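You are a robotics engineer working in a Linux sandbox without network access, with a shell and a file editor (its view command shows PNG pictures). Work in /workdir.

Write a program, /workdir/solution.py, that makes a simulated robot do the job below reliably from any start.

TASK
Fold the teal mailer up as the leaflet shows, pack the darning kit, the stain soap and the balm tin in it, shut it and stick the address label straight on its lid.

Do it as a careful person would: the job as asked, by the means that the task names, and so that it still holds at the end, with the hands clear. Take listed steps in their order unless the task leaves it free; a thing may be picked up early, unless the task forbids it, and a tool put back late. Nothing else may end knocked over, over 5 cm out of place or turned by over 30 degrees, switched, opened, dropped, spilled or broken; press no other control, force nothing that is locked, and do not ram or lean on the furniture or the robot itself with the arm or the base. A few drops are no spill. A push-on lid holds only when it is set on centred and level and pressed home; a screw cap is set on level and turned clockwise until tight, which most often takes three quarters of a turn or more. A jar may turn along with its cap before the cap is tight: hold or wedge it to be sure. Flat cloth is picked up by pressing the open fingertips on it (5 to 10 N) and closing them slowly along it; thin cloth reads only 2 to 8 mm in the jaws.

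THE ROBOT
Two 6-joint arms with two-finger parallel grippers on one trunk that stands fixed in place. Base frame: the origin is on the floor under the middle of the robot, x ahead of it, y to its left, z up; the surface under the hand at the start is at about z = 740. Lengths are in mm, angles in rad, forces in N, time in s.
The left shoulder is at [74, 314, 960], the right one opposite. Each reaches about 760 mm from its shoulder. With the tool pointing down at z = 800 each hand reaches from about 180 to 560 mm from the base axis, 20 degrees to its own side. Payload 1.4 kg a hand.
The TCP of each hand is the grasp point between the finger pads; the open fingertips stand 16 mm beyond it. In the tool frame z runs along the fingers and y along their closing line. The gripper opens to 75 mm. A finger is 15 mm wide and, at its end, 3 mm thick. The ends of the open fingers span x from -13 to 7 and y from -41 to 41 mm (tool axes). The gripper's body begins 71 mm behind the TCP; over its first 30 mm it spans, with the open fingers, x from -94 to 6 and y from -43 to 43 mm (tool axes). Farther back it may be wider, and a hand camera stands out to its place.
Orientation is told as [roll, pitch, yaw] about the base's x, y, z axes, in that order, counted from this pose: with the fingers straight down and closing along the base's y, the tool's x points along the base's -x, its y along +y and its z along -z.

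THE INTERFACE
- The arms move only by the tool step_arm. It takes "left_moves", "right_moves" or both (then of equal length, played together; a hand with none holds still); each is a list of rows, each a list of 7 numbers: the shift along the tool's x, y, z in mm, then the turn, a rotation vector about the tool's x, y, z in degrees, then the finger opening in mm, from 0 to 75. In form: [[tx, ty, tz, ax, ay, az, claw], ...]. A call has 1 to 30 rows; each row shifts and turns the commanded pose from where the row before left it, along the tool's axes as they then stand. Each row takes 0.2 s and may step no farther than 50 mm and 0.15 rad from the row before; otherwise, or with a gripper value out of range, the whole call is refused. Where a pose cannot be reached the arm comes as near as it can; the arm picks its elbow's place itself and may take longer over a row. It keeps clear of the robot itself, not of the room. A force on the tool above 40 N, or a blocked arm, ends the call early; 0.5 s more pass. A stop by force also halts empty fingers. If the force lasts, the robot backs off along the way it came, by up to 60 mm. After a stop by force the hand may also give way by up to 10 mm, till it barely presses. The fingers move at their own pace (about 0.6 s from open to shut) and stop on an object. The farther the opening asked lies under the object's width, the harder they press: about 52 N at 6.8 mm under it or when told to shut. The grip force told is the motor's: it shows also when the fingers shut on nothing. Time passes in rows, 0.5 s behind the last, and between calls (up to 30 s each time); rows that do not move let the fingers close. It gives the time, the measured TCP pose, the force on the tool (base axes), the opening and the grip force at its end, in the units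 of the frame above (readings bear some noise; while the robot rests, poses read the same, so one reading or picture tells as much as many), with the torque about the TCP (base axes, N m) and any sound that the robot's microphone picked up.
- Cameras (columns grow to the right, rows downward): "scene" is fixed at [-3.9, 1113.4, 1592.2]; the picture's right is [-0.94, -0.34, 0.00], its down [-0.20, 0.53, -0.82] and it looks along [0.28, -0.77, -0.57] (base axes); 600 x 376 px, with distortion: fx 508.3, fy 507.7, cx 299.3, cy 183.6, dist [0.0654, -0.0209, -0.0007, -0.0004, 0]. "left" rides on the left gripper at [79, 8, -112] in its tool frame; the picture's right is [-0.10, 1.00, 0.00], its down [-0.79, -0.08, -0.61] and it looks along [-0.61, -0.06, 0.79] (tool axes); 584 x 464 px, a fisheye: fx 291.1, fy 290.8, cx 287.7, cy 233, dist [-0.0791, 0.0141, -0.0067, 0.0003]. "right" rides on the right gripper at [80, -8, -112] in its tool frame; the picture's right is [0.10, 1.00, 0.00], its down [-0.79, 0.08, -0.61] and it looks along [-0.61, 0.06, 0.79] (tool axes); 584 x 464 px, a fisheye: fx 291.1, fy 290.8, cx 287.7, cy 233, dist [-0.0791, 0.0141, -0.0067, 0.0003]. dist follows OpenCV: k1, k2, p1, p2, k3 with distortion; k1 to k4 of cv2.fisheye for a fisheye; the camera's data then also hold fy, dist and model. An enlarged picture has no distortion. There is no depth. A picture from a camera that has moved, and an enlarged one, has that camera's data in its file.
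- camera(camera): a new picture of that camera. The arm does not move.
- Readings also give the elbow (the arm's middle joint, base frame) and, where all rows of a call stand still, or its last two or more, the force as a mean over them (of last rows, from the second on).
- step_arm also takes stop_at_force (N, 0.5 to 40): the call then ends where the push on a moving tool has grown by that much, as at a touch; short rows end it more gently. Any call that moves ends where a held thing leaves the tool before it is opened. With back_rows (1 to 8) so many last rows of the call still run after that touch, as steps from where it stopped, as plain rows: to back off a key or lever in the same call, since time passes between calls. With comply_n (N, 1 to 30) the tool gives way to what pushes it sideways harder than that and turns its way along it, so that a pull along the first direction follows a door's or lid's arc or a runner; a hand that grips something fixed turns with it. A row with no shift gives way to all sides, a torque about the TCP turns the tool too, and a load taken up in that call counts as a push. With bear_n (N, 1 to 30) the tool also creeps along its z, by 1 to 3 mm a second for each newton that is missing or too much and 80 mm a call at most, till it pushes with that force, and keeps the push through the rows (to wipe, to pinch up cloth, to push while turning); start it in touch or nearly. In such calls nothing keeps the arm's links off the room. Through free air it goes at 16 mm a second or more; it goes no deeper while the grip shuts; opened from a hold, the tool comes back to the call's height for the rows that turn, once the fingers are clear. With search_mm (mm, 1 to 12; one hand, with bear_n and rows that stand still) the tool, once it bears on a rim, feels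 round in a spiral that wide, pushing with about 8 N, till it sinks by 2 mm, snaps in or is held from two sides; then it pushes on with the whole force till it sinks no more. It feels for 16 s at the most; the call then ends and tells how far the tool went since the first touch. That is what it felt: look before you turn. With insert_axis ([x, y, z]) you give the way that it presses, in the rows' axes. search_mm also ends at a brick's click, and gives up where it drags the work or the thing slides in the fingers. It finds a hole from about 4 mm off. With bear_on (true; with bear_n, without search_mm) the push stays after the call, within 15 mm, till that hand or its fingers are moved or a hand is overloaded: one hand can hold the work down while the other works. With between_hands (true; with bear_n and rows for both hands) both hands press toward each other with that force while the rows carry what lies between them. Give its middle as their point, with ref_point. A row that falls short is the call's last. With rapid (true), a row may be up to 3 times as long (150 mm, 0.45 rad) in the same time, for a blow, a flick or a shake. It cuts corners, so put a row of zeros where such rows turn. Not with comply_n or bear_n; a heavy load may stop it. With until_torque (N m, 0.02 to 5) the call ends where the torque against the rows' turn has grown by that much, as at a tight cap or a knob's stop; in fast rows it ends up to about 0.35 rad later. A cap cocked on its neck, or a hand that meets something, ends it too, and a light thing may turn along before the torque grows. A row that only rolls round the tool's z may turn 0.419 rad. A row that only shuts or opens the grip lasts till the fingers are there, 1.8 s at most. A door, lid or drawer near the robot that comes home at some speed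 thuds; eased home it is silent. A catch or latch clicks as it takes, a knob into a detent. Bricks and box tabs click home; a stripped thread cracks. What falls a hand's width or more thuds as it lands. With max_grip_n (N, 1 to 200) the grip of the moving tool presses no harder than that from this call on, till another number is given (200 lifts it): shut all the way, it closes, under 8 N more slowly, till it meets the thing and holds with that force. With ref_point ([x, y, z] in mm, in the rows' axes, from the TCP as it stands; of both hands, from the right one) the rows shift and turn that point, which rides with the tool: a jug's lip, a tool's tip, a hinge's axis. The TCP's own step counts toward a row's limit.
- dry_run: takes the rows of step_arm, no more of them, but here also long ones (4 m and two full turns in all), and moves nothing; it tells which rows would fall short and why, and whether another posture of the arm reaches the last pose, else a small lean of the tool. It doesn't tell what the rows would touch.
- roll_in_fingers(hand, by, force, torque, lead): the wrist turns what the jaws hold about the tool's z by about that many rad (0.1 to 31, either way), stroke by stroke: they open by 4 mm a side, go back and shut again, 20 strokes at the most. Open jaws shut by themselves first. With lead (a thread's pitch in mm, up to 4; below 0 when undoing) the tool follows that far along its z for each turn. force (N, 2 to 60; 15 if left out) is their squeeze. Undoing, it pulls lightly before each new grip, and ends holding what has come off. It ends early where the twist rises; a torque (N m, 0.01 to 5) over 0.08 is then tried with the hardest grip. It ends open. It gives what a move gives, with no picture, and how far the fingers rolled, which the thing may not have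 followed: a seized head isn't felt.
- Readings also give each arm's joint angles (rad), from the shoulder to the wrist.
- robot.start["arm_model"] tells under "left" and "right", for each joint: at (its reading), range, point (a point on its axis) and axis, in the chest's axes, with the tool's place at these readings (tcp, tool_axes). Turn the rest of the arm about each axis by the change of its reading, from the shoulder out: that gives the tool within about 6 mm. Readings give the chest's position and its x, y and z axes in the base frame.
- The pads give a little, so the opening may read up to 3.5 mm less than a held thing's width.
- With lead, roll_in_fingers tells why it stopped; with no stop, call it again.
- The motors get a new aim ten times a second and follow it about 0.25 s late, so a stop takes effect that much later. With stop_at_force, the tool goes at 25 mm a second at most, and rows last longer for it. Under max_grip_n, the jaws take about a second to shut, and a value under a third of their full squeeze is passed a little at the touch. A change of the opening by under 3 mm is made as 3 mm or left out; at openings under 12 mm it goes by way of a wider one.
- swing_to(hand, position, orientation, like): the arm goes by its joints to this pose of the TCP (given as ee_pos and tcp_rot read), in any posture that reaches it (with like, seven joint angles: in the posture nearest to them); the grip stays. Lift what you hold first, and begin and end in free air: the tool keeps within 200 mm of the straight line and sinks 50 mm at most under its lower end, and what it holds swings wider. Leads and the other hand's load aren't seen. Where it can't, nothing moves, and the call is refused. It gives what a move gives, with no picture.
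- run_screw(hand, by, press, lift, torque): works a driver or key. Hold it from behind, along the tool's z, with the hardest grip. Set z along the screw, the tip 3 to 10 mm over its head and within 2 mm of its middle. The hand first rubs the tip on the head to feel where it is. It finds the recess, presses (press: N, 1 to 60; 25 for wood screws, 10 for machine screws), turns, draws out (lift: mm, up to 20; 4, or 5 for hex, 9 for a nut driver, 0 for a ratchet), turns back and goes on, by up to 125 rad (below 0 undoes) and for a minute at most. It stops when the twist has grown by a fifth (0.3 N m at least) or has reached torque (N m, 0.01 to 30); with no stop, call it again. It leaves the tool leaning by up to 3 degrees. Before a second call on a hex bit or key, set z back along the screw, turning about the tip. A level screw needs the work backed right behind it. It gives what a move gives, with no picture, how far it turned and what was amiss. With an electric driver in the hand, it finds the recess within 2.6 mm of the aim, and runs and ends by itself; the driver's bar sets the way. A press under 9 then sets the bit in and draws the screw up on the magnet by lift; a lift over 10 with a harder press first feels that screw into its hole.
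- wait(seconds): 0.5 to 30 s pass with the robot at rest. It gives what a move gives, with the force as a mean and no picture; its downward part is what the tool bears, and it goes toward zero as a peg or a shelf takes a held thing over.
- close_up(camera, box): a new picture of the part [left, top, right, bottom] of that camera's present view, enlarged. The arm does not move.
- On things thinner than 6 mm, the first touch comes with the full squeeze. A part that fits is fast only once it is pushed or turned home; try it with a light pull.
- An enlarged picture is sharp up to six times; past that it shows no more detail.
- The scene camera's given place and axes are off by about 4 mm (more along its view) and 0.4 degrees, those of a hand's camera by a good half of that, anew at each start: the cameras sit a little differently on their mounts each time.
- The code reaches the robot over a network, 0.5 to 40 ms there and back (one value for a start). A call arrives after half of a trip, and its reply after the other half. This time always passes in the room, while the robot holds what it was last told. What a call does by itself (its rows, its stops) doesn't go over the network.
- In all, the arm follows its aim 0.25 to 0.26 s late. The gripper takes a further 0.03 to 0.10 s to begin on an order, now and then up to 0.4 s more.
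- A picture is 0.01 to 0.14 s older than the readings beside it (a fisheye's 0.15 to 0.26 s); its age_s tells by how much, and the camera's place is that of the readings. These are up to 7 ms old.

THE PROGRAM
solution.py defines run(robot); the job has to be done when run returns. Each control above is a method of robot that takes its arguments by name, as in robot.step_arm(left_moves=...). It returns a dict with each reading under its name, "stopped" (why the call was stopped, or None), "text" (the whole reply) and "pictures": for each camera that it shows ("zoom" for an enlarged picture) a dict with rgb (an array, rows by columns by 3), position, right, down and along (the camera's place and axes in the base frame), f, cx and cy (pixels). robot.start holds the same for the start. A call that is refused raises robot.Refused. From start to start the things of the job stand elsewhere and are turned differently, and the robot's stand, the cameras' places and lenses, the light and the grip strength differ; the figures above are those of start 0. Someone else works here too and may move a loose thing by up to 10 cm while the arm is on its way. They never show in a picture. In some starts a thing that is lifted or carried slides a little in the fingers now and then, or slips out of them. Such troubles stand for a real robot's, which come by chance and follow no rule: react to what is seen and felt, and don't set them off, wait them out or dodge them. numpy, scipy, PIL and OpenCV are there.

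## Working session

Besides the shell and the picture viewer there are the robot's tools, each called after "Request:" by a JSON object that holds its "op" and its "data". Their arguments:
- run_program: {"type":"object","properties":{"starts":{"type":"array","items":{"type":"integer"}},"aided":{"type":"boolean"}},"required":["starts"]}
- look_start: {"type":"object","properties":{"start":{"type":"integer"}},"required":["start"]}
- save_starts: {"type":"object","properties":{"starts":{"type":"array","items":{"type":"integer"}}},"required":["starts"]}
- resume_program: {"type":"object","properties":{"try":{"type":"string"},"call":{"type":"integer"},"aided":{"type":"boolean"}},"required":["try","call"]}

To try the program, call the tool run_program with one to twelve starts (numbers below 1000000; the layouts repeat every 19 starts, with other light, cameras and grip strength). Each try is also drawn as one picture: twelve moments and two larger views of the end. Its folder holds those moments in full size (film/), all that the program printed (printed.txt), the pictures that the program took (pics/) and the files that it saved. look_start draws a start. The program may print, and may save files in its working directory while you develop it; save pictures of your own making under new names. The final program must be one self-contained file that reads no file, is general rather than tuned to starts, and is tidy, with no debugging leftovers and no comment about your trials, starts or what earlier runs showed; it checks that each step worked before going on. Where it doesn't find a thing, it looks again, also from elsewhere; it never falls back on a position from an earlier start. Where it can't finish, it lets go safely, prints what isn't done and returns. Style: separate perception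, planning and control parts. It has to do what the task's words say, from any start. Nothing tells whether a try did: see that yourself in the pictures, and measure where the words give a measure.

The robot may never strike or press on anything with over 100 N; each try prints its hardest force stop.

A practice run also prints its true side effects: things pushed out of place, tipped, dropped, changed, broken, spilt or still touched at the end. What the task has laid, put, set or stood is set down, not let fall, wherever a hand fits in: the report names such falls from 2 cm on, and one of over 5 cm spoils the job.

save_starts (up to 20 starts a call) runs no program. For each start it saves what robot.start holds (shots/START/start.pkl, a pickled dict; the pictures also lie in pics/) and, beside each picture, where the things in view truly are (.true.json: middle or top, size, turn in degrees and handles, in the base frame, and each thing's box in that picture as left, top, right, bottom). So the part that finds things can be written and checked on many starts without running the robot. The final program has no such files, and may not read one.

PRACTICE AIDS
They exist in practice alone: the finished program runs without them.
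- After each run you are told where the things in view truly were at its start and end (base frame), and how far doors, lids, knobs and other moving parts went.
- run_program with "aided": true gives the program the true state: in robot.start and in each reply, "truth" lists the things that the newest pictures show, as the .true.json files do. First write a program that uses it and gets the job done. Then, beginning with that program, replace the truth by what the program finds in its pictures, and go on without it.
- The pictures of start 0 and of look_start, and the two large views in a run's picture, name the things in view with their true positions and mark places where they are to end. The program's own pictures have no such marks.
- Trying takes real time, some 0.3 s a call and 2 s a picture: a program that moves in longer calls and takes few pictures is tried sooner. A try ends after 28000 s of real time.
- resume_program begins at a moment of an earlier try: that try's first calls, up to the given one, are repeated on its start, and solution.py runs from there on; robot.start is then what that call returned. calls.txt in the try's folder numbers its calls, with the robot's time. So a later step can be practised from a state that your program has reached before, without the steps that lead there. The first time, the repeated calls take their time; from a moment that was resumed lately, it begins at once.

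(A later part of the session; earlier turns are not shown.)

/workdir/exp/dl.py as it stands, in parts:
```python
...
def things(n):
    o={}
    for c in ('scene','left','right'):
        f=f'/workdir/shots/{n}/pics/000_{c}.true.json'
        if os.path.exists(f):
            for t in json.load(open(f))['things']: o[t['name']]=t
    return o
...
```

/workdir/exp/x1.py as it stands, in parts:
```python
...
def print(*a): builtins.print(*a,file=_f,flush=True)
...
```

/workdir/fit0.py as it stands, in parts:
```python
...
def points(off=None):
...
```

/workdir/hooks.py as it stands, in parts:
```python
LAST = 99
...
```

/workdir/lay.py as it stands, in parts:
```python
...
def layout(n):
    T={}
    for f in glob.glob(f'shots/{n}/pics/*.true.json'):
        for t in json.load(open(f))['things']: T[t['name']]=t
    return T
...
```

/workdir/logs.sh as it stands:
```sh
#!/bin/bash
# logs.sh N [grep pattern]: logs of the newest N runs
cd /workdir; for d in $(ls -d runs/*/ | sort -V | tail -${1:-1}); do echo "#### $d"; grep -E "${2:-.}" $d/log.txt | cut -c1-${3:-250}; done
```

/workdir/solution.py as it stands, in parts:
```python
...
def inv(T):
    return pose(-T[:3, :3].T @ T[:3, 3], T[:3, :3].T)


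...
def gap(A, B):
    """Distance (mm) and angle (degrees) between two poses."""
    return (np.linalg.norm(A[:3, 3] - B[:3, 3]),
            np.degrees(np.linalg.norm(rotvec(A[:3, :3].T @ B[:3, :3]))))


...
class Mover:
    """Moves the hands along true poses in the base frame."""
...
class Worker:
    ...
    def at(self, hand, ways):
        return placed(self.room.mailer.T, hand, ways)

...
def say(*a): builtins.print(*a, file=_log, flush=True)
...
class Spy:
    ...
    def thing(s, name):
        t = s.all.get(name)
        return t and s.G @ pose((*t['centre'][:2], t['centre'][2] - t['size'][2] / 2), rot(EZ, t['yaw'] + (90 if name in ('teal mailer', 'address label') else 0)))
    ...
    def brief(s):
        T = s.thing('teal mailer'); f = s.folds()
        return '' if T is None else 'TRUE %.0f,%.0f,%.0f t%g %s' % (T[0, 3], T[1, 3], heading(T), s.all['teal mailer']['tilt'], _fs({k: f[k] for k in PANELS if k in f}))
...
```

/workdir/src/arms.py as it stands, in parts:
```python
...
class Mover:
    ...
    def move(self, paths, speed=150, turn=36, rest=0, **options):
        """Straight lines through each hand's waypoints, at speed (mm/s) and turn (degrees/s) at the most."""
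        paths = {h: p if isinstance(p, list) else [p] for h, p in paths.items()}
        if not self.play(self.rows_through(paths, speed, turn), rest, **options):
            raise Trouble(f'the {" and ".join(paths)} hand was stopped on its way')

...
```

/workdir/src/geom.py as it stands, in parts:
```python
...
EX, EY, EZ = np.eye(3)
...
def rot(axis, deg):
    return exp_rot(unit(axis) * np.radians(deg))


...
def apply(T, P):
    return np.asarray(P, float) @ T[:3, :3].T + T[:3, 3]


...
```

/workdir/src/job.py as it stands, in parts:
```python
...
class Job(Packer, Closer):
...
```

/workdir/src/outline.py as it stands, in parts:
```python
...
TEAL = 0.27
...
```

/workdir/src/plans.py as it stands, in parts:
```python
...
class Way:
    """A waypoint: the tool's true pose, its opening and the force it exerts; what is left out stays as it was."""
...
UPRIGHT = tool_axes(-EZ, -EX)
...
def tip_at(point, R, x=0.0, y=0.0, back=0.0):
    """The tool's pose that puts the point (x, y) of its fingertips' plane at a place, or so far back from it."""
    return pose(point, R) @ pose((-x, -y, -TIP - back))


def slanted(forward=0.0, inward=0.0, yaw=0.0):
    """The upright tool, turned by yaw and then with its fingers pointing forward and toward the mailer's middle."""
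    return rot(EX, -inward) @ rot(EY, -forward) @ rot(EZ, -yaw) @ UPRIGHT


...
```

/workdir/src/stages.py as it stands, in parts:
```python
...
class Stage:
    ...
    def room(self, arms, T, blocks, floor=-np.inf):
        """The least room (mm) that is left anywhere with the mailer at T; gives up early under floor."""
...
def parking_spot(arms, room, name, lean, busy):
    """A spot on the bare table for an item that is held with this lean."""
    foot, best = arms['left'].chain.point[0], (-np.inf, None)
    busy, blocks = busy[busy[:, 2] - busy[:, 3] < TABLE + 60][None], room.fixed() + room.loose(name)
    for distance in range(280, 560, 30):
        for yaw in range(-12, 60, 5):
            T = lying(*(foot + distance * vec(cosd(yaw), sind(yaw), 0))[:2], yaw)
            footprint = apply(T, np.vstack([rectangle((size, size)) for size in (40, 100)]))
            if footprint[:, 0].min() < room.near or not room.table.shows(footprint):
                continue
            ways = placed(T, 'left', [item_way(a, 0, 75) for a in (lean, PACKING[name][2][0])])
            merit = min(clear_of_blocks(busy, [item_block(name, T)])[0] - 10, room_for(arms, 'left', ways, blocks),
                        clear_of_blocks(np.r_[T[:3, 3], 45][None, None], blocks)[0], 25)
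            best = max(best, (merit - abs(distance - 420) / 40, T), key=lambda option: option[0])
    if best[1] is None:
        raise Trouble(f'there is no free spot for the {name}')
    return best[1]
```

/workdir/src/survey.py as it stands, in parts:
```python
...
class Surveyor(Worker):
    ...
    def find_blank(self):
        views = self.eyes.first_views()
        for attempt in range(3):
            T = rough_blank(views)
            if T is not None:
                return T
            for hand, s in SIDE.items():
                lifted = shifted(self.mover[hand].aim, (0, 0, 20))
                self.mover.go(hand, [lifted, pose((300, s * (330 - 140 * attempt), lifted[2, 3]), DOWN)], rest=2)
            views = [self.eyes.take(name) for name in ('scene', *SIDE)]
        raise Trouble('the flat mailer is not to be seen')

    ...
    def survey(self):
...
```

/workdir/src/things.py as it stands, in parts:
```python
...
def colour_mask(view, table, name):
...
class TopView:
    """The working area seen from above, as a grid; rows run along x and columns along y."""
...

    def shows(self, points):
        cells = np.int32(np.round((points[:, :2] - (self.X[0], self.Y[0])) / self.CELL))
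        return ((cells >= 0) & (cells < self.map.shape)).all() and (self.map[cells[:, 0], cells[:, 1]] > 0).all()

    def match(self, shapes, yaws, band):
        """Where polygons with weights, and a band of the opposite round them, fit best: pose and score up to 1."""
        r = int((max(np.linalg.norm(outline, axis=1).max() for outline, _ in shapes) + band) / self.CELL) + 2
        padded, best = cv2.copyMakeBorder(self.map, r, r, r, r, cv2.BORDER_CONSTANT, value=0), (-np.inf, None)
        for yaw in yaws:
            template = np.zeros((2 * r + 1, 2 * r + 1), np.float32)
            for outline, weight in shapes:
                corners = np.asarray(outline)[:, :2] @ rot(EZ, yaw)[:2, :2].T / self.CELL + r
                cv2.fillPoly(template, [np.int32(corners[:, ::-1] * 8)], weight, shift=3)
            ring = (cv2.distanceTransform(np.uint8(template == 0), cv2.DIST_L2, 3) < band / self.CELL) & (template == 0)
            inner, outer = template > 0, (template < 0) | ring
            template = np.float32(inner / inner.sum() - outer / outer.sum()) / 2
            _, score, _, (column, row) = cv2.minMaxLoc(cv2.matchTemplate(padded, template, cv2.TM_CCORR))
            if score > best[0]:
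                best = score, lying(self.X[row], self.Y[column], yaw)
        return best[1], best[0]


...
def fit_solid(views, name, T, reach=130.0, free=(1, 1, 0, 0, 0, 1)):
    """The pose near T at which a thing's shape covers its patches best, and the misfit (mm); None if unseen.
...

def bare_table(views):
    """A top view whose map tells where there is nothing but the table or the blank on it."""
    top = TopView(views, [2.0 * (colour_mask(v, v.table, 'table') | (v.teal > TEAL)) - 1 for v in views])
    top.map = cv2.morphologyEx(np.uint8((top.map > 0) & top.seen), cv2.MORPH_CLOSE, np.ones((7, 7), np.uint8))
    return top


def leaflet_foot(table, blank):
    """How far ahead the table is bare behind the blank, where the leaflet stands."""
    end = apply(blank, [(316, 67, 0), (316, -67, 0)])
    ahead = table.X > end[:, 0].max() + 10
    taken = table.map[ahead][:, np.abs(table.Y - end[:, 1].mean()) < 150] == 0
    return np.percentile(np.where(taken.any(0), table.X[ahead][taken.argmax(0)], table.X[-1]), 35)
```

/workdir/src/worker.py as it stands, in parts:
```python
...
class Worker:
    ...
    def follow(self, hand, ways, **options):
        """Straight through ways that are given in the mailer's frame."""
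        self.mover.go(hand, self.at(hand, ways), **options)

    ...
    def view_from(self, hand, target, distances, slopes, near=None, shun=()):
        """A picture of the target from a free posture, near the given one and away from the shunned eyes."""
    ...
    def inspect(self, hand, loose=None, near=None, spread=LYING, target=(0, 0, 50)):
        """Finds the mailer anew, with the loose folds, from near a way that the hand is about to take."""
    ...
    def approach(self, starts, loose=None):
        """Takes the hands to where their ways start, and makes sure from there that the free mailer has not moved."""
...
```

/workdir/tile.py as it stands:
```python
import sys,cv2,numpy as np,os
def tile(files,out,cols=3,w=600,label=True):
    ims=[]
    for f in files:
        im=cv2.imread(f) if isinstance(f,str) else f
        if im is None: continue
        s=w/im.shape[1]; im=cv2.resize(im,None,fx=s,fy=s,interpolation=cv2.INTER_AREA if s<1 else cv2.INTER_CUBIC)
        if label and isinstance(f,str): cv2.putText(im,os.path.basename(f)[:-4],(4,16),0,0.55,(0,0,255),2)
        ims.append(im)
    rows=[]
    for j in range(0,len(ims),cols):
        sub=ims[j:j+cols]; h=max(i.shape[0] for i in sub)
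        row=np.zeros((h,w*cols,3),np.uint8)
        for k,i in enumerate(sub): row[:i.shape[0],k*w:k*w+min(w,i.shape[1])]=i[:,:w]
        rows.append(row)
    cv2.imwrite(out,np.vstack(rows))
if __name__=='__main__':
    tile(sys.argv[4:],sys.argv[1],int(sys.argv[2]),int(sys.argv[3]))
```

Request:
{"op": "run_program", "data": {"starts": [9], "aided": true}}

```text
start 9: the program ran to its end; ended at 84 s after 51 calls; force stops 0; side effects: none; picture: runs/084_start9/film.png
truly, at the start (base frame, mm): teal mailer middle [436.0, 37.0, 741.0], turned -104.0 degrees; darning kit middle [434.0, 381.0, 748.0], turned -53.0 degrees; teal mailer inside top [440.0, 36.0, 743.0], turned -104.0 degrees; stain soap middle [655.0, 276.0, 748.0], turned -172.0 degrees; balm tin middle [629.0, 367.0, 748.0], turned 85.0 degrees; address label middle [432.0, -355.0, 815.0], turned -90.0 degrees; teal mailer left front ear middle [373.0, 185.0, 741.0], turned to -0.0 degrees (shut 90.0, open 0.0); label feeder middle [470.0, -354.0, 777.0], turned -90.0 degrees; teal mailer left wall top middle [478.0, 207.0, 741.0], turned to 0.0 degrees (shut 90.0, open 0.0); teal mailer left inner wall middle [486.0, 243.0, 741.0], turned to 0.0 degrees (shut 90.0, open 0.0); teal mailer left outer wall middle [469.0, 171.0, 741.0], turned to 0.0 degrees (shut 90.0, open 0.0); teal mailer front wall middle [341.0, 60.0, 741.0], turned to 0.0 degrees (shut 90.0, open 0.0); teal mailer right inner wall middle [385.0, -168.0, 741.0], turned to 0.0 degrees (shut 90.0, open 0.0); teal mailer left back ear middle [560.0, 139.0, 741.0], turned to 0.0 degrees (shut 90.0, open 0.0); teal mailer right wall top middle [394.0, -133.0, 741.0], turned to 0.0 degrees (shut 90.0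, open 0.0); teal mailer right front ear middle [311.0, -65.0, 741.0], turned to -0.0 degrees (shut 90.0, open 0.0)
truly, at the end (base frame, mm): teal mailer middle [436.0, 37.0, 741.0], turned -104.0 degrees; darning kit middle [434.0, 381.0, 748.0], turned -53.0 degrees; teal mailer inside top [440.0, 36.0, 743.0], turned -104.0 degrees; stain soap middle [655.0, 276.0, 748.0], turned -172.0 degrees; balm tin middle [629.0, 367.0, 748.0], turned 85.0 degrees; address label middle [432.0, -355.0, 815.0], turned -90.0 degrees; label feeder middle [470.0, -354.0, 777.0], turned -90.0 degrees; teal mailer left front ear middle [373.0, 185.0, 741.0], turned to -0.0 degrees (shut 90.0, open 0.0); teal mailer left inner wall middle [486.0, 243.0, 741.0], turned to 0.0 degrees (shut 90.0, open 0.0); teal mailer left wall top middle [478.0, 207.0, 741.0], turned to 0.0 degrees (shut 90.0, open 0.0); teal mailer left outer wall middle [469.0, 171.0, 741.0], turned to 0.0 degrees (shut 90.0, open 0.0); teal mailer right inner wall middle [385.0, -168.0, 741.0], turned to 0.0 degrees (shut 90.0, open 0.0); teal mailer right wall top middle [394.0, -133.0, 741.0], turned to 0.0 degrees (shut 90.0, open 0.0); teal mailer front wall middle [341.0, 60.0, 741.0], turned to 0.0 degrees (shut 90.0, open 0.0); teal mailer left back ear middle [560.0, 139.0, 741.0], turned to 0.0 degrees (shut 90.0, open 0.0); teal mailer right outer wall middle [403.0, -96.0, 741.0], turned to 0.0 degrees (shut 90.0, open 0.0)
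truly, parts that move: teal mailer left front ear turns from 90 (shut) to 0 (open) degrees: -0 at the start, -0 to -0 on the way, -0 at the end; teal mailer left wall top turns from 90 (shut) to 0 (open) degrees: 0 at the start, 0 to 0 on the way, 0 at the end; teal mailer left inner wall turns from 90 (shut) to 0 (open) degrees: 0 at the start, 0 to 0 on the way, 0 at the end; teal mailer left outer wall turns from 90 (shut) to 0 (open) degrees: 0 at the start, 0 to 0 on the way, 0 at the end; teal mailer front wall turns from 90 (shut) to 0 (open) degrees: 0 at the start, 0 to 0 on the way, 0 at the end; teal mailer right inner wall turns from 90 (shut) to 0 (open) degrees: 0 at the start, 0 to 0 on the way, 0 at the end; teal mailer left back ear turns from 90 (shut) to 0 (open) degrees: 0 at the start, 0 to 0 on the way, 0 at the end; teal mailer right wall top turns from 90 (shut) to 0 (open) degrees: 0 at the start, 0 to 0 on the way, 0 at the end
```

```bash
cd /workdir && ./logs.sh 1
```

```text
#### runs/084_start9/
== 0 survey call 0 t=0 TRUE 436,37,-14 t0 
calib 21 worst [0.8 1.  1.8] gauge [ 4.5 -1.6  0.5] -0
far 166 label [ 0.6 -5.  -0.5] 6 | [0.7 1.3 0. ] -8 | [-2.4 -9.6  0. ] -75 | [-0.1  1.5  0. ] 6
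FAIL PicklingError("Can't pickle <class '<run_path>.TopView'>: import of module '<run_path>' failed") [('_save', 2318)] call 48 TRUE 440,34,-14 t0 
```

```bash
cd /workdir && python3 - <<'E'
s=open('src/things.py').read()
i=s.index('    def shows('); j=s.index('    def match(')
s=s[:i]+s[j:]
i=s.index('def bare_table')
s=s[:i]+'''def bare_table(views):
    """A top view's map of where there is nothing but the table or the blank on it."""
    top = TopView(views, [2.0 * (colour_mask(v, v.table, 'table') | (v.teal > TEAL)) - 1 for v in views])
    return cv2.morphologyEx(np.uint8((top.map > 0) & top.seen), cv2.MORPH_CLOSE, np.ones((7, 7), np.uint8))


def is_bare(table, points):
    cells = np.int32(np.round((points[:, :2] - (TopView.X[0], TopView.Y[0])) / TopView.CELL))
    return ((cells >= 0) & (cells < table.shape)).all() and table[cells[:, 0], cells[:, 1]].all()


def leaflet_foot(table, blank):
    """How far ahead the table is bare behind the blank, where the leaflet stands."""
    X, end = TopView.X, apply(blank, [(316, 67, 0), (316, -67, 0)])
    ahead = X > end[:, 0].max() + 10
    taken = table[ahead][:, np.abs(TopView.Y - end[:, 1].mean()) < 150] == 0
    return np.percentile(np.where(taken.any(0), X[ahead][taken.argmax(0)], X[-1]), 35)
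'''
open('src/things.py','w').write(s)
s=open('src/stages.py').read().replace("room.table.shows(footprint)","is_bare(room.table, footprint)")
open('src/stages.py','w').write(s)
s=open('src/survey.py').read()
s=s.replace('''            if T is not None:
                T, misfit = fit_solid(views, name, T, 40)
                if misfit < 4:
                    return T
''','''            if T is not None:
                T, misfit = fit_solid([self.view_from(hand, T[:3, 3], (240, 360), (55, 90))], name, T, 60)
                if misfit < 4:
                    return T
''')
open('src/survey.py','w').write(s)
E
python3 build.py dev
```

```text
2347 lines
```

Request:
{"op": "run_program", "data": {"starts": [9], "aided": true}}

```text
start 9: the program ran to its end; ended at 211 s after 115 calls; force stops 0; side effects: care parcel left dust is still touched; picture: runs/085_start9/film.png
truly, at the start (base frame, mm): teal mailer middle [436.0, 37.0, 741.0], turned -104.0 degrees; darning kit middle [434.0, 381.0, 748.0], turned -53.0 degrees; teal mailer inside top [440.0, 36.0, 743.0], turned -104.0 degrees; stain soap middle [655.0, 276.0, 748.0], turned -172.0 degrees; balm tin middle [629.0, 367.0, 748.0], turned 85.0 degrees; address label middle [432.0, -355.0, 815.0], turned -90.0 degrees; teal mailer left front ear middle [373.0, 185.0, 741.0], turned to -0.0 degrees (shut 90.0, open 0.0); label feeder middle [470.0, -354.0, 777.0], turned -90.0 degrees; teal mailer left wall top middle [478.0, 207.0, 741.0], turned to 0.0 degrees (shut 90.0, open 0.0); teal mailer left inner wall middle [486.0, 243.0, 741.0], turned to 0.0 degrees (shut 90.0, open 0.0); teal mailer left outer wall middle [469.0, 171.0, 741.0], turned to 0.0 degrees (shut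 90.0, open 0.0); teal mailer front wall middle [341.0, 60.0, 741.0], turned to 0.0 degrees (shut 90.0, open 0.0); teal mailer right inner wall middle [385.0, -168.0, 741.0], turned to 0.0 degrees (shut 90.0, open 0.0); teal mailer left back ear middle [560.0, 139.0, 741.0], turned to 0.0 degrees (shut 90.0, open 0.0); teal mailer right wall top middle [394.0, -133.0, 741.0], turned to 0.0 degrees (shut 90.0, open 0.0); teal mailer right front ear middle [311.0, -65.0, 741.0], turned to -0.0 degrees (shut 90.0, open 0.0)
truly, at the end (base frame, mm): teal mailer middle [347.0, 5.0, 742.0], turned -82.0 degrees; darning kit middle [434.0, 381.0, 748.0], turned -53.0 degrees; teal mailer inside top [351.0, 6.0, 743.0], turned -82.0 degrees; stain soap middle [655.0, 276.0, 748.0], turned -172.0 degrees; balm tin middle [629.0, 367.0, 748.0], turned 85.0 degrees; address label middle [432.0, -355.0, 815.0], turned -90.0 degrees; teal mailer left lid wing middle [524.0, 149.0, 742.0], turned to 0.0 degrees (shut 90.0, open 0.0); teal mailer right lid wing middle [557.0, -83.0, 742.0], turned to 0.0 degrees (shut 90.0, open 0.0); teal mailer right back ear middle [461.0, -108.0, 742.0], turned to 0.0 degrees (shut 90.0, open 0.0); teal mailer left back ear middle [425.0, 146.0, 742.0], turned to 0.0 degrees (shut 90.0, open 0.0); teal mailer lid middle [540.0, 33.0, 742.0], turned to 0.0 degrees (shut 90.0, open 0.0); teal mailer tuck flap middle [632.0, 46.0, 742.0], turned to 0.0 degrees (shut 90.0, open 0.0); teal mailer back wall middle [445.0, 19.0, 742.0], turned to -0.0 degrees (shut 90.0, open 0.0); teal mailer right outer wall middle [367.0, -131.0, 742.0], turned to -0.0 degrees (shut 90.0, open 0.0); teal mailer right wall top middle [372.0, -168.0, 742.0], turned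 to 0.0 degrees (shut 90.0, open 0.0); teal mailer left outer wall middle [328.0, 141.0, 742.0], turned to 0.0 degrees (shut 90.0, open 0.0)
truly, parts that move: teal mailer left front ear turns from 90 (shut) to 0 (open) degrees: -0 at the start, -0 to -0 on the way, 0 at the end; teal mailer left wall top turns from 90 (shut) to 0 (open) degrees: 0 at the start, 0 to 0.1 on the way, 0.1 at the end; teal mailer left inner wall turns from 90 (shut) to 0 (open) degrees: 0 at the start, 0 to 0 on the way, 0 at the end; teal mailer left outer wall turns from 90 (shut) to 0 (open) degrees: 0 at the start, 0 to 0 on the way, 0 at the end; teal mailer front wall turns from 90 (shut) to 0 (open) degrees: 0 at the start, 0 to 0 on the way, -0 at the end; teal mailer right inner wall turns from 90 (shut) to 0 (open) degrees: 0 at the start, 0 to 0 on the way, 0 at the end; teal mailer left back ear turns from 90 (shut) to 0 (open) degrees: 0 at the start, 0 to 0 on the way, 0 at the end; teal mailer right wall top turns from 90 (shut) to 0 (open) degrees: 0 at the start, 0 to 0 on the way, 0 at the end
```

```bash
cd /workdir && ./logs.sh 1
```

```text
#### runs/085_start9/
== 0 survey call 0 t=0 TRUE 436,37,-14 t0 
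calib 21 worst [0.8 0.8 0.8] gauge [ 4.4 -1.6  0.5] -0
far 142 label [-2.7  2.9 -0.5] 0 | [0.4 2.4 0. ] 0 | [-1.6 -4.   0. ] 88 | [-0.7  3.   0. ] -1
== 1 make_room call 53 t=88 TRUE 440,34,-14 t0 
  places scoop 350,10,12 back 425,5,-20 front 400,7,32 left 400,10,-6 right 397,67,12 pack 400,100,-10 tuck 428,88,-10 shut 402,0,0
== 2 drag_blank call 53 t=88 TRUE 440,34,-14 t0 
  fit1 c56 v1 sup 0.94 n165 err [ 0.4 -0.6 -0.3] -0  14<inspect:1746<drag_blank:1842<_run
  fit2 c59 v1 sup 0.93 n129 err [-0.4  0.4 -1.1] -0  14<approach:1757<drag_blank:1850<_ru
  fit3 c65 v1 sup 0.95 n193 err [ 2.6  1.2 -0.9] 1  14<inspect:1746<drag_blank:1842<_run
== 3 grip_lid call 64 t=113 TRUE 352,10,10 t0 
  fit4 c68 v1 sup 0.92 n114 err [-6.1  0.4 -0.2] -0  14<approach:1757<scoop:1861<grip_lid
  fit5 c77 v1 sup 0.94 n165 err [-0.9  2.2 -0.9] -1 B0~1/-0 L-0~1/0 lw0~2/0 14<inspect:1746<grip_lid:1878<_run_c
  fit6 c86 v1 sup 0.93 n166 err [ 2.   1.1 -0.5] -0 B-1~1/-0 L0~2/0 lw2~4/0 14<inspect:1746<grip_lid:1890<_run_c
  fit7 c89 v1 sup 0.92 n111 err [-8.7  0.5  0.5] -1  14<approach:1757<scoop:1861<grip_lid
  fit8 c98 v1 sup 0.94 n162 err [-0.4  2.1 -0.9] -1 B0~1/-0 L-0~1/0 lw0~2/0 14<inspect:1746<grip_lid:1878<_run_c
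  fit9 c107 v1 sup 0.93 n161 err [ 2.4  0.8 -0.4] -0 B-1~1/-0 L0~2/0 lw2~4/0 14<inspect:1746<grip_lid:1890<_run_c
  fit10 c110 v1 sup 0.62 n65 err [-5.4  0.6  0.3] -2  14<approach:1757<scoop:1861<grip_lid
FAIL Trouble('the left hand cannot reach [523. 127. 776.]') [('grip_lid', 1876), ('scoop', 1865), ('follow', 1691), ('go', 1637), ('move', 1633), ('rows_through', 1569)] call 112 TRUE 351,3,8 t0 
```

```bash
cd /workdir && cat >> hooks.py <<'E'
VERBOSE = open('/workdir/verbose.txt').read().split() if os.path.exists('/workdir/verbose.txt') else []
_mv = Mover.move
def _move(s, paths, *a, **k):
    try: _mv(s, paths, *a, **k)
    finally:
        names = [f.name for f in traceback.extract_stack()]
        if any(v in names for v in VERBOSE):
            U = SPY.thing('teal mailer'); U = inv(SPY.job.room.mailer.T if U is None else U); line = [f.lineno for f in traceback.extract_stack() if f.name in VERBOSE][-1]
            say('    @%d c%d' % (line, SPY.calls), *['%s tip%s lag%s a%.0f w%.1f' % (h[0], np.round(apply(U @ s[h].pose, (0, 0, 16))), np.round(apply(U @ s[h].pose, (0, 0, 16)) - apply(U @ s[h].aim, (0, 0, 16))), gap(s[h].pose, s[h].aim)[1], s[h].width) for h in paths], SPY.brief()[5:])
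Mover.move = _move
E
echo scoop > verbose.txt; python3 - <<'E'
import sys; sys.path.insert(0,'.')
from lay import layout
print({k:v['size'] for k,v in layout(9).items() if 'teal' not in k})
E
ls runs/085_start9/pics | tail -22; grep -n "def scoop(" -A10 solution.py
```

```text
{'darning kit': [75.0, 48.0, 17.0], 'stain soap': [70.0, 40.0, 17.0], 'balm tin': [50.0, 50.0, 17.0], 'address label': [60.0, 90.0, 0.0], 'label feeder': [120.0, 118.0, 75.0]}
081_left.json
081_left.png
085_left.json
085_left.png
096_right.json
096_right.png
108_left.json
108_left.png
111_left.json
111_left.png
122_right.json
122_right.png
133_left.json
133_left.png
136_left.json
136_left.png
139_zoom.json
139_zoom.png
140_left.json
140_left.png
141_right.json
141_right.png
1858:    def scoop(self):
1859-        """Gets a finger of the left hand under the lid's wing."""
1860-        scoop, stop = scoop_ways(), backstop_ways()
1861-        self.approach({'left': scoop[0], 'right': stop[0]})
1862-        self.mover.move({'left': self.at('left', scoop[1]), 'right': self.at('right', stop[1])}, rest=1)
1863-        self.mover.move({'left': self.at('left', scoop[2:4]), 'right': self.at('right', stop[2:4])}, speed=50, rest=2)
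1864-        for way in scoop[4:]:
1865-            self.follow('left', way, speed=50)
1866-        self.follow('right', stop[4:])
1867-
1868-    def grip_lid(self):
```

```bash
cd /workdir && python3 tile.py v/b.png 3 480 runs/085_start9/pics/{081_left,085_left,096_right,111_left,136_left,139_zoom}.png; ls runs/085_start9/pics/*.png | wc -l; ls runs/085_start9/pics/*.png | sed -n 24,32p
```

```text
41
runs/085_start9/pics/058_zoom.png
runs/085_start9/pics/060_right.png
runs/085_start9/pics/063_left.png
runs/085_start9/pics/065_left.png
runs/085_start9/pics/067_left.png
runs/085_start9/pics/070_left.png
runs/085_start9/pics/074_left.png
runs/085_start9/pics/081_left.png
runs/085_start9/pics/085_left.png
```

View /workdir/v/b.png

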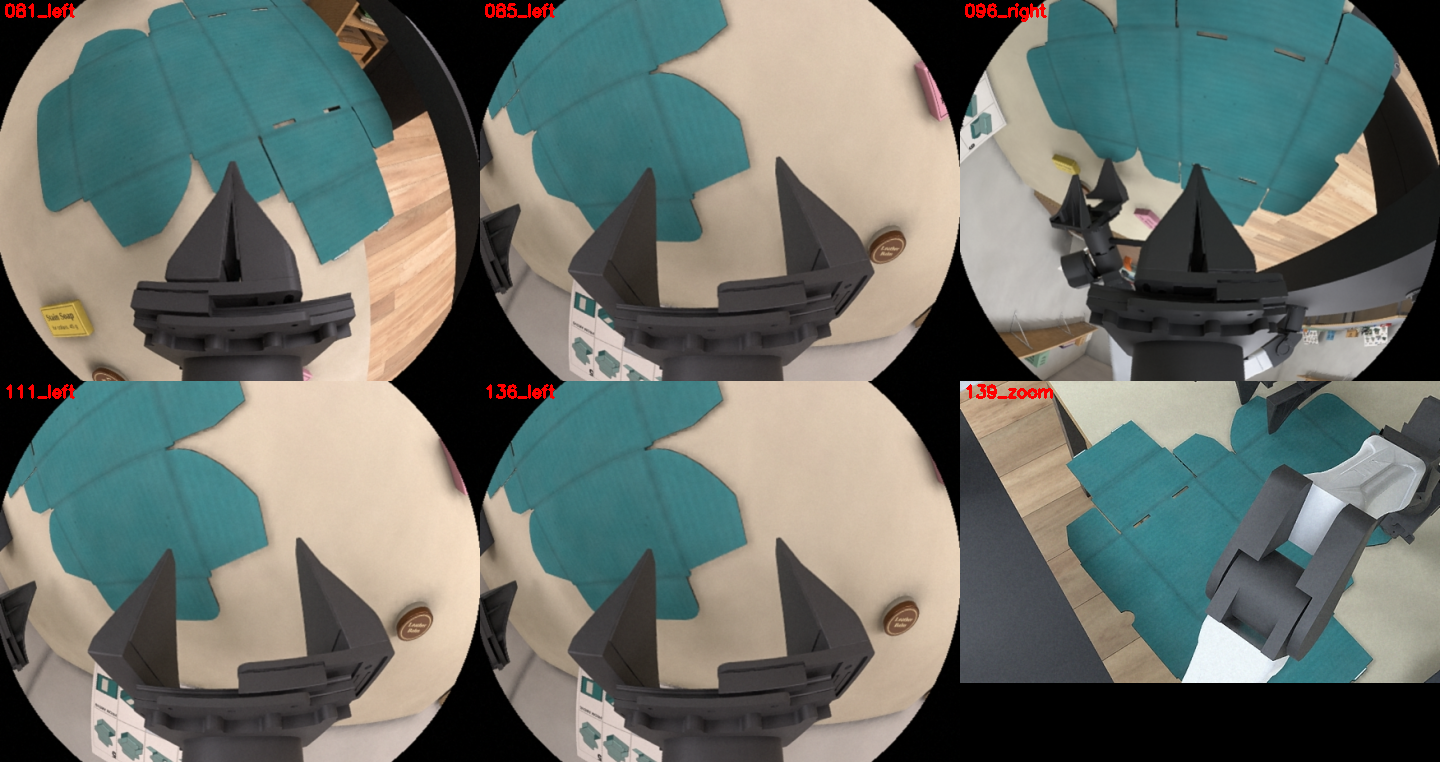

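Request:
{"op": "resume_program", "data": {"try": "085_start9", "call": 64, "aided": true}}

```text
start 9: the program ran to its end; ended at 293 s after 93 calls; force stops 0; side effects: none; picture: runs/086_start9/film.png
truly, at the start (base frame, mm): teal mailer middle [436.0, 37.0, 741.0], turned -104.0 degrees; darning kit middle [434.0, 381.0, 748.0], turned -53.0 degrees; teal mailer inside top [440.0, 36.0, 743.0], turned -104.0 degrees; stain soap middle [655.0, 276.0, 748.0], turned -172.0 degrees; balm tin middle [629.0, 367.0, 748.0], turned 85.0 degrees; address label middle [432.0, -355.0, 815.0], turned -90.0 degrees; teal mailer left front ear middle [373.0, 185.0, 741.0], turned to -0.0 degrees (shut 90.0, open 0.0); label feeder middle [470.0, -354.0, 777.0], turned -90.0 degrees; teal mailer left wall top middle [478.0, 207.0, 741.0], turned to 0.0 degrees (shut 90.0, open 0.0); teal mailer left inner wall middle [486.0, 243.0, 741.0], turned to 0.0 degrees (shut 90.0, open 0.0); teal mailer left outer wall middle [469.0, 171.0, 741.0], turned to 0.0 degrees (shut 90.0, open 0.0); teal mailer front wall middle [341.0, 60.0, 741.0], turned to 0.0 degrees (shut 90.0, open 0.0); teal mailer right inner wall middle [385.0, -168.0, 741.0], turned to 0.0 degrees (shut 90.0, open 0.0); teal mailer left back ear middle [560.0, 139.0, 741.0], turned to 0.0 degrees (shut 90.0, open 0.0); teal mailer right wall top middle [394.0, -133.0, 741.0], turned to 0.0 degrees (shut 90.0, open 0.0); teal mailer right front ear middle [311.0, -65.0, 741.0], turned to -0.0 degrees (shut 90.0, open 0.0)
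truly, at the end (base frame, mm): teal mailer middle [347.0, 3.0, 741.0], turned -83.0 degrees; darning kit middle [434.0, 381.0, 748.0], turned -53.0 degrees; teal mailer inside top [351.0, 4.0, 743.0], turned -83.0 degrees; stain soap middle [655.0, 276.0, 748.0], turned -172.0 degrees; balm tin middle [629.0, 367.0, 748.0], turned 85.0 degrees; address label middle [432.0, -355.0, 815.0], turned -90.0 degrees; teal mailer right lid wing middle [556.0, -89.0, 742.0], turned to 0.0 degrees (shut 90.0, open 0.0); teal mailer left back ear middle [427.0, 143.0, 742.0], turned to 0.0 degrees (shut 90.0, open 0.0); teal mailer left lid wing middle [526.0, 144.0, 742.0], turned to 0.3 degrees (shut 90.0, open 0.0); teal mailer right back ear middle [459.0, -113.0, 742.0], turned to 0.0 degrees (shut 90.0, open 0.0); teal mailer left outer wall middle [330.0, 139.0, 741.0], turned to -0.0 degrees (shut 90.0, open 0.0); teal mailer left wall top middle [325.0, 177.0, 742.0], turned to 0.1 degrees (shut 90.0, open 0.0); teal mailer left inner wall middle [321.0, 213.0, 742.0], turned to -0.0 degrees (shut 90.0, open 0.0); teal mailer back wall middle [445.0, 15.0, 741.0], turned to -0.0 degrees (shut 90.0, open 0.0); teal mailer lid middle [540.0, 27.0, 742.0], turned to 0.0 degrees (shut 90.0, open 0.0); teal mailer tuck flap middle [632.0, 39.0, 742.0], turned to 0.0 degrees (shut 90.0, open 0.0)
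truly, parts that move: teal mailer left front ear turns from 90 (shut) to 0 (open) degrees: -0 at the start, -0 to -0 on the way, -0 at the end; teal mailer left wall top turns from 90 (shut) to 0 (open) degrees: 0 at the start, 0 to 0.1 on the way, 0.1 at the end; teal mailer left inner wall turns from 90 (shut) to 0 (open) degrees: 0 at the start, 0 to 0 on the way, -0 at the end; teal mailer left outer wall turns from 90 (shut) to 0 (open) degrees: 0 at the start, 0 to 0 on the way, -0 at the end; teal mailer front wall turns from 90 (shut) to 0 (open) degrees: 0 at the start, 0 to 0 on the way, -0 at the end; teal mailer right inner wall turns from 90 (shut) to 0 (open) degrees: 0 at the start, 0 to 0 on the way, 0 at the end; teal mailer left back ear turns from 90 (shut) to 0 (open) degrees: 0 at the start, 0 to 0 on the way, 0 at the end; teal mailer right wall top turns from 90 (shut) to 0 (open) degrees: 0 at the start, 0 to 0 on the way, 0 at the end
```

```bash
cd /workdir && ./logs.sh 1 | head -40; grep -n "scooped" -B3 -A3 runs/0[5-6]*/log.txt | head -20
```

```text
#### runs/086_start9/
== 3 grip_lid call 64 t=113 TRUE 352,10,10 t0 
  fit1 c67 v1 sup 0.92 n114 err [-4.8  1.   0.1] -0  14<approach:1757<scoop:1861<grip_lid
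    @1862 c68 l tip[188. 129.  20.] lag[1. 1. 4.] a0 w74.6 r tip[ 205. -166.   14.] lag[0. 0. 4.] a0 w0.0 352,10,10 t0 
    @1863 c69 l tip[187. 110.  11.] lag[0. 9. 5.] a1 w74.8 r tip[ 205. -138.    4.] lag[ 0. -1.  3.] a0 w0.0 352,8,10 t0 
    @1865 c70 l tip[187. 107.  23.] lag[ 0.  6. -3.] a1 w74.6 352,8,10 t0 
    @1865 c71 l tip[188. 101.  23.] lag[ 0.  0. -1.] a0 w74.6 352,8,10 t0 
    @1865 c72 l tip[190. 115.  52.] lag[1. 1. 3.] a1 w74.6 352,8,10 t0 
    @1865 c73 l tip[196.  99.  46.] lag[-1.  1.  3.] a1 w74.6 352,8,10 t0 
    @1866 c74 r tip[ 203. -165.   41.] lag[-2. -1. -7.] a1 w0.0 352,8,10 t0 
  fit2 c76 v1 sup 0.94 n164 err [-0.   1.8 -0.7] -1 B0~1/-0 L-0~1/0 lw0~2/0 14<inspect:1746<grip_lid:1878<_run_c
  fit3 c85 v1 sup 0.95 n185 err [-0.5 -0.8 -0.1] -1 B-1~1/-0 L1~2/0 lw1~3/0 14<inspect:1746<grip_lid:1890<_run_c
  fit4 c88 v1 sup 0.92 n114 err [-6.3  0.6  1.5] -1  14<approach:1757<scoop:1861<grip_lid
    @1862 c89 l tip[188. 125.  19.] lag[ 2. -1.  2.] a0 w75.0 r tip[ 201. -168.   15.] lag[0. 1. 3.] a1 w0.0 352,8,10 t0 
    @1863 c90 l tip[185. 111.  10.] lag[1. 9. 4.] a1 w75.0 r tip[ 204. -136.    3.] lag[ 0. -0.  3.] a1 w0.0 352,6,9 t0 
    @1865 c91 l tip[187. 108.  23.] lag[ 1.  5. -4.] a1 w75.0 351,5,9 t0 
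    @1865 c92 l tip[187. 103.  22.] lag[ 1.  1. -3.] a0 w75.0 351,5,9 t0 
    @1865 c93 l tip[189. 116.  50.] lag[0. 1. 1.] a1 w75.0 351,5,9 t0 
    @1865 c94 l tip[196. 103.  45.] lag[-0.  2.  1.] a1 w75.0 351,5,9 t0 
    @1866 c95 r tip[ 205. -162.   43.] lag[-0.  1. -5.] a0 w0.0 351,5,9 t0 
  fit5 c97 v1 sup 0.94 n160 err [-0.1  2.4 -0.9] -0 B-0~1/-0 L0~1/0 lw1~1/0 14<inspect:1746<grip_lid:1878<_run_c
  fit6 c106 v1 sup 0.92 n162 err [2.1 0.8 0.5] -0 B-1~1/-0 L0~2/-0 lw2~4/0 14<inspect:1746<grip_lid:1890<_run_c
  fit7 c109 v1 sup 0.90 n94 err [-6.8 -0.1  2.1] -1  14<approach:1757<scoop:1861<grip_lid
    @1862 c110 l tip[185. 126.  15.] lag[-2.  2. -3.] a0 w75.0 r tip[ 201. -171.   15.] lag[ 2. -0.  2.] a0 w0.0 351,5,9 t0 
    @1863 c111 l tip[184. 110.  11.] lag[-0.  9.  5.] a1 w75.0 r tip[ 202. -138.    3.] lag[-1. -0.  3.] a1 w0.0 351,2,8 t0 
    @1865 c112 l tip[187. 106.  28.] lag[2. 5. 0.] a1 w75.0 351,2,8 t0 
    @1865 c113 l tip[186. 101.  23.] lag[ 0.  1. -2.] a0 w75.0 351,2,8 t0 
    @1865 c114 l tip[188. 113.  50.] lag[ 0. -1.  1.] a1 w75.0 351,2,8 t0 
    @1865 c115 l tip[196. 100.  46.] lag[0. 2. 1.] a1 w75.0 351,2,8 t0 
    @1866 c116 r tip[ 201. -163.   43.] lag[-1.  1. -6.] a0 w0.0 351,2,8 t0 
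  fit8 c118 v1 sup 0.93 n157 err [-0.8  2.  -0.8] -0 B-0~1/-0 L0~2/0 lw1~2/0 14<inspect:1746<grip_lid:1878<_run_c
  fit9 c127 v1 sup 0.94 n165 err [ 1.6  0.7 -0.3] -0 B-1~1/-0 L0~2/0 lw2~4/0 14<inspect:1746<grip_lid:1890<_run_c
  fit10 c132 v1 sup 0.96 n225 err [-1.5 -0.6 -0.6] -1  14<inspect:1746<approach:1758<scoop:
  fit11 c135 v1 sup 0.92 n115 err [-8.6 -0.1  1.1] -1  14<approach:1757<scoop:1861<grip_lid
    @1862 c136 l tip[182. 126.  13.] lag[-1.  1. -4.] a0 w75.0 r tip[ 202. -169.   17.] lag[ 3. -0.  6.] a1 w0.0 351,2,8 t0 
    @1863 c137 l tip[181. 109.  11.] lag[-3. 13.  5.] a2 w75.0 r tip[ 199. -142.    3.] lag[-0.  0.  3.] a1 w0.0 351,2,8 t0 
    @1865 c138 l tip[182. 105.  25.] lag[ 0.  4. -3.] a1 w75.0 351,1,7 t0 
    @1865 c139 l tip[184.  99.  23.] lag[ 1. -0. -2.] a0 w75.0 351,1,7 t0 
    @1865 c140 l tip[185. 114.  50.] lag[0. 0. 1.] a1 w75.0 351,1,7 t0 
    @1865 c141 l tip[193. 100.  46.] lag[0. 2. 2.] a1 w75.0 351,1,7 t0 
```

```bash
cd /workdir && head -40 runs/023*/log.txt | cut -c1-200; grep -n "def say" -A6 exp/x1.py | cut -c1-250
```

```text
drag tip [ 77.3 158.1   2.6] err [14.5 -3.6  5.3] F [2.  0.4 2.3] w0.0 | [339.0, 9.0, 742.0] 11 t0 
{} in -0.5/-0 lift 7.5/2.2 twist 9.5/2.3 tilt 13.5/2.9 slide 20.5/3.4 [332.0, 5.0, 748.0] 13 t4 lw=3.3 rbe=1.3 ro=2.2 rt=0.9
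{'t0': 10} in 0.5/1 lift 11.5/1.8 twist 10.5/1.9 tilt 13.5/2.5 slide 18.5/3.1 [324.0, 4.0, 748.0] 15 t4 lt=-0.3 lw=3.1 rbe=1.3 rt=0.9 rw=0.3
{'t0': 20} in 0.5/0.8 lift 10.5/1.9 twist 9.5/2 tilt 12.5/2.7 slide 20.5/3.4 [318.0, 6.0, 749.0] 19 t4 lbe=0.3 lw=3.2 rbe=1.2 ro=1.6 rt=0.9 rw=0.6
{'t0': 7} in 0.5/1 lift 11.5/1.9 twist 11.5/1.9 tilt 12.5/2.4 slide 18.5/3.2 [314.0, 1.0, 749.0] 21 t3 lw=3.1 rbe=1.2 ro=1.7 rt=0.9 rw=0.3
{'depth': 10, 'rdepth': 8} in 0.5/1 lift 11.5/1.6 twist 11.5/1.9 tilt 14.5/2.2 slide 18.5/3 [311.0, -4.0, 750.0] 24 t3 B=-0.3 lw=3 rbe=1.1 rt=0.9 rw=0.3
{'depth': 22, 'rdepth': 20} in 0.5/0.9 lift 9.5/2 twist 7.5/2.1 tilt 7.5/2.5 slide 21.5/3.3 [306.0, -7.0, 751.0] 27 t4 B=-0.3 lw=3.1 rbe=1.1 ri=0.7 ro=1.8 rt=0.9 rw=0.5
{'lift': 30} in 0.5/1 lift 21.5/2.3 twist 19.5/2.5 tilt 18.5/2.8 slide 29.5/3.6 [303.0, -6.0, 754.0] 28 t5 B=-0.3 lo=-0.3 lw=3.6 rbe=1 ro=1.6 rt=1.2 rw=0.4
{'t0': 16, 'lift': 14} in 0.5/0.9 lift 6.5/1.8 twist 5.5/1.9 tilt 10.5/2.9 slide 16.5/3 [300.0, 4.0, 750.0] 30 t3 B=-0.3 lbe=0.4 lo=-1.1 lw=2.9 rbe=1 ro=1.7 rt=1.1 rw=0.3 tuck flap=0.7
52:    def say(s,tag,h=None,M=np.eye(4)):
53-        x=''
54-        if h: x='tip %s err %s F %s w%.1f'%(apply(inv(M)@s[h].pose,(0,0,TIP)),M[:3,:3].T@(s[h].pose[:3,3]-s[h].aim[:3,3]),M[:3,:3].T@s[h].force,s[h].width)
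55-        print(tag,x,'|',tstr(s.truth))
56-def tip(M,p,R,point=(0,0,TIP)):
57-    return M@pose(p,R)@pose(-np.array(point,float))
58-import builtins
```

```bash
cd /workdir && cat > /tmp/x.py <<'E'
def _wz():
    t = [t for t in SPY.truth if t['name'] == 'teal mailer left lid wing']; return t[0]['centre'][2] - 741 if t else -9
def trial(s, z=-3, depth=16, X=203, rest=2, zr=-3, place=None):
    def way(y, z, tilt, twist=0, yaw=10):
        R = rot(EZ, -yaw) @ rot(EX, -tilt) @ rot(EY, -twist) @ UPRIGHT
        return Way(tip_at((X, 150 + y, z), R, -6, 37.5), 75)
    L = [way(18, 45, 12), way(13, 8, 12), way(13, z - 2, 12), way(-depth, z, 12), way(-depth, 19, 12), way(-depth, 19, 12, 32), way(-depth, 19, 56, 32), way(-32, 12, 58, 10, -12)]
    R = [Way(tip_at((203, 150 + y, z), slanted(22, 5), 7, -3), 0) for y, z in ((18, 45), (13, 8), (13, zr - 2), (-14, zr), (13, 5), (13, 45))]
    s.inspect('left', near=L[0], target=(80, 40, 0)); s.approach({'left': L[0], 'right': R[0]}); out = []
    s.mover.move({'left': s.at('left', L[1]), 'right': s.at('right', R[1])}, rest=1)
    s.mover.move({'left': s.at('left', L[2:4]), 'right': s.at('right', R[2:4])}, speed=50, rest=rest)
    out.append(np.round(apply(inv(s.room.mailer.T) @ s.mover['left'].pose, (-6, 37.5, 16)), 1))
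    for w in L[4:]: s.follow('left', w, speed=50); out.append(_wz())
    say('TRIAL', z, depth, X, rest, zr, out, SPY.brief())
    s.follow('right', R[4:]); s.follow('left', [way(25, 12, 58, 10, -12), way(25, 45, 30), L[0]])
def exp(s):
    for k in (dict(z=-9, zr=-6), dict(z=-3, rest=0), dict(z=-13, zr=-6), dict(z=-9, zr=-6, X=209), dict(z=-3), dict(z=-9, zr=-6, depth=22), dict(z=-9, zr=-6, rest=0)): trial(s, **k)
Job.grip_lid = exp; LAST = 3
E
cat >> hooks.py <<'E'
if os.path.exists('/tmp/x.py'): exec(open('/tmp/x.py').read())
E
echo > verbose.txt
```

```text
(no output)
```

Request:
{"op": "resume_program", "data": {"try": "085_start9", "call": 64, "aided": true}}

```text
start 9: the program ran to its end; ended at 236 s after 91 calls; force stops 0; side effects: none; picture: runs/087_start9/film.png
truly, at the start (base frame, mm): teal mailer middle [436.0, 37.0, 741.0], turned -104.0 degrees; darning kit middle [434.0, 381.0, 748.0], turned -53.0 degrees; teal mailer inside top [440.0, 36.0, 743.0], turned -104.0 degrees; stain soap middle [655.0, 276.0, 748.0], turned -172.0 degrees; balm tin middle [629.0, 367.0, 748.0], turned 85.0 degrees; address label middle [432.0, -355.0, 815.0], turned -90.0 degrees; teal mailer left front ear middle [373.0, 185.0, 741.0], turned to -0.0 degrees (shut 90.0, open 0.0); label feeder middle [470.0, -354.0, 777.0], turned -90.0 degrees; teal mailer left wall top middle [478.0, 207.0, 741.0], turned to 0.0 degrees (shut 90.0, open 0.0); teal mailer left inner wall middle [486.0, 243.0, 741.0], turned to 0.0 degrees (shut 90.0, open 0.0); teal mailer left outer wall middle [469.0, 171.0, 741.0], turned to 0.0 degrees (shut 90.0, open 0.0); teal mailer front wall middle [341.0, 60.0, 741.0], turned to 0.0 degrees (shut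 90.0, open 0.0); teal mailer right inner wall middle [385.0, -168.0, 741.0], turned to 0.0 degrees (shut 90.0, open 0.0); teal mailer left back ear middle [560.0, 139.0, 741.0], turned to 0.0 degrees (shut 90.0, open 0.0); teal mailer right wall top middle [394.0, -133.0, 741.0], turned to 0.0 degrees (shut 90.0, open 0.0); teal mailer right front ear middle [311.0, -65.0, 741.0], turned to -0.0 degrees (shut 90.0, open 0.0)
truly, at the end (base frame, mm): teal mailer middle [325.0, -13.0, 742.0], turned -65.0 degrees; darning kit middle [434.0, 381.0, 748.0], turned -53.0 degrees; teal mailer inside top [329.0, -12.0, 743.0], turned -65.0 degrees; stain soap middle [655.0, 276.0, 748.0], turned -172.0 degrees; balm tin middle [629.0, 367.0, 748.0], turned 85.0 degrees; address label middle [432.0, -355.0, 815.0], turned -90.0 degrees; teal mailer left lid wing middle [454.0, 175.0, 742.0], turned to 1.1 degrees (shut 90.0, open 0.0); teal mailer right lid wing middle [552.0, -39.0, 742.0], turned to 0.3 degrees (shut 90.0, open 0.0); teal mailer right back ear middle [467.0, -90.0, 742.0], turned to 1.0 degrees (shut 90.0, open 0.0); teal mailer left back ear middle [359.0, 144.0, 742.0], turned to -0.0 degrees (shut 90.0, open 0.0); teal mailer lid middle [502.0, 68.0, 742.0], turned to -0.1 degrees (shut 90.0, open 0.0); teal mailer tuck flap middle [586.0, 107.0, 742.0], turned to 0.0 degrees (shut 90.0, open 0.0); teal mailer back wall middle [414.0, 28.0, 742.0], turned to -0.1 degrees (shut 90.0, open 0.0); teal mailer right wall top middle [398.0, -172.0, 742.0], turned to 0.9 degrees (shut 90.0, open 0.0); teal mailer right outer wall middle [383.0, -138.0, 742.0], turned to 0.5 degrees (shut 90.0, open 0.0); teal mailer right inner wall middle [413.0, -206.0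, 744.0], turned to 0.7 degrees (shut 90.0, open 0.0)
truly, parts that move: teal mailer left front ear turns from 90 (shut) to 0 (open) degrees: -0 at the start, -0 to -0 on the way, -0 at the end; teal mailer left wall top turns from 90 (shut) to 0 (open) degrees: 0 at the start, 0 to 0.2 on the way, 0.1 at the end; teal mailer left inner wall turns from 90 (shut) to 0 (open) degrees: 0 at the start, 0 to 0.2 on the way, 0.2 at the end; teal mailer left outer wall turns from 90 (shut) to 0 (open) degrees: 0 at the start, -0.2 to 0.3 on the way, -0.1 at the end; teal mailer front wall turns from 90 (shut) to 0 (open) degrees: 0 at the start, 0 to 0 on the way, 0 at the end; teal mailer right inner wall turns from 90 (shut) to 0 (open) degrees: 0 at the start, 0 to 0.7 on the way, 0.7 at the end; teal mailer left back ear turns from 90 (shut) to 0 (open) degrees: 0 at the start, 0 to 0 on the way, -0 at the end; teal mailer right wall top turns from 90 (shut) to 0 (open) degrees: 0 at the start, 0 to 0.9 on the way, 0.9 at the end
```

```bash
cd /workdir && ./logs.sh 1 "TRIAL|FAIL|STOP"; ./logs.sh 1 "fit.*approach" 60
```

```text
#### runs/087_start9/
TRIAL -9 16 203 2 -6 [array([202.5, 152.1,   2.5]), 7.0, 10.0, 15.0, 22.0] TRUE 350,2,13 t4 lw4 ro2
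TRIAL -3 16 203 0 -3 [array([202.2, 143.3,   1. ]), 1.0, 1.0, 1.0, 1.0] TRUE 345,5,14 t0 
TRIAL -13 16 203 2 -6 [array([203.5, 159.8,   1.6]), 8.0, 10.0, 14.0, 21.0] TRUE 344,-5,17 t4 lw3 ro2
TRIAL -9 16 209 2 -6 [array([206.5, 155.3,   1.1]), 8.0, 9.0, 12.0, 20.0] TRUE 340,-9,20 t4 lw3 ro2
TRIAL -3 16 203 2 -3 [array([202.1, 145.1,   0.7]), 1.0, 1.0, 1.0, 1.0] TRUE 336,-11,21 t0 
TRIAL -9 22 203 2 -6 [array([201.1, 150.7,   0.1]), 9.0, 9.0, 20.0, 20.0] TRUE 336,-13,21 t4 lw3 ro2
TRIAL -9 16 203 0 -6 [array([201.8, 156.1,   0.6]), 10.0, 9.0, 11.0, 20.0] TRUE 332,-14,24 t4 lw3 ro2
#### runs/087_start9/
  fit2 c69 v1 sup 0.92 n117 err [-4.7  1.3 -0.3] 0  14<appro
  fit4 c82 v1 sup 0.92 n117 err [ 0.3  0.9 -0.8] -1  14<appr
  fit6 c95 v1 sup 0.93 n125 err [ 0.4  1.4 -1.1] -0  14<appr
  fit8 c108 v1 sup 0.92 n120 err [ 2.8  1.7 -1.6] 0  14<appr
  fit10 c121 v1 sup 0.92 n123 err [ 2.5  1.8 -1.4] 0  14<app
  fit12 c134 v1 sup 0.93 n127 err [ 2.6  1.4 -1.1] -0  14<ap
  fit14 c147 v1 sup 0.93 n125 err [ 2.3  1.1 -1.6] 0  14<app
```

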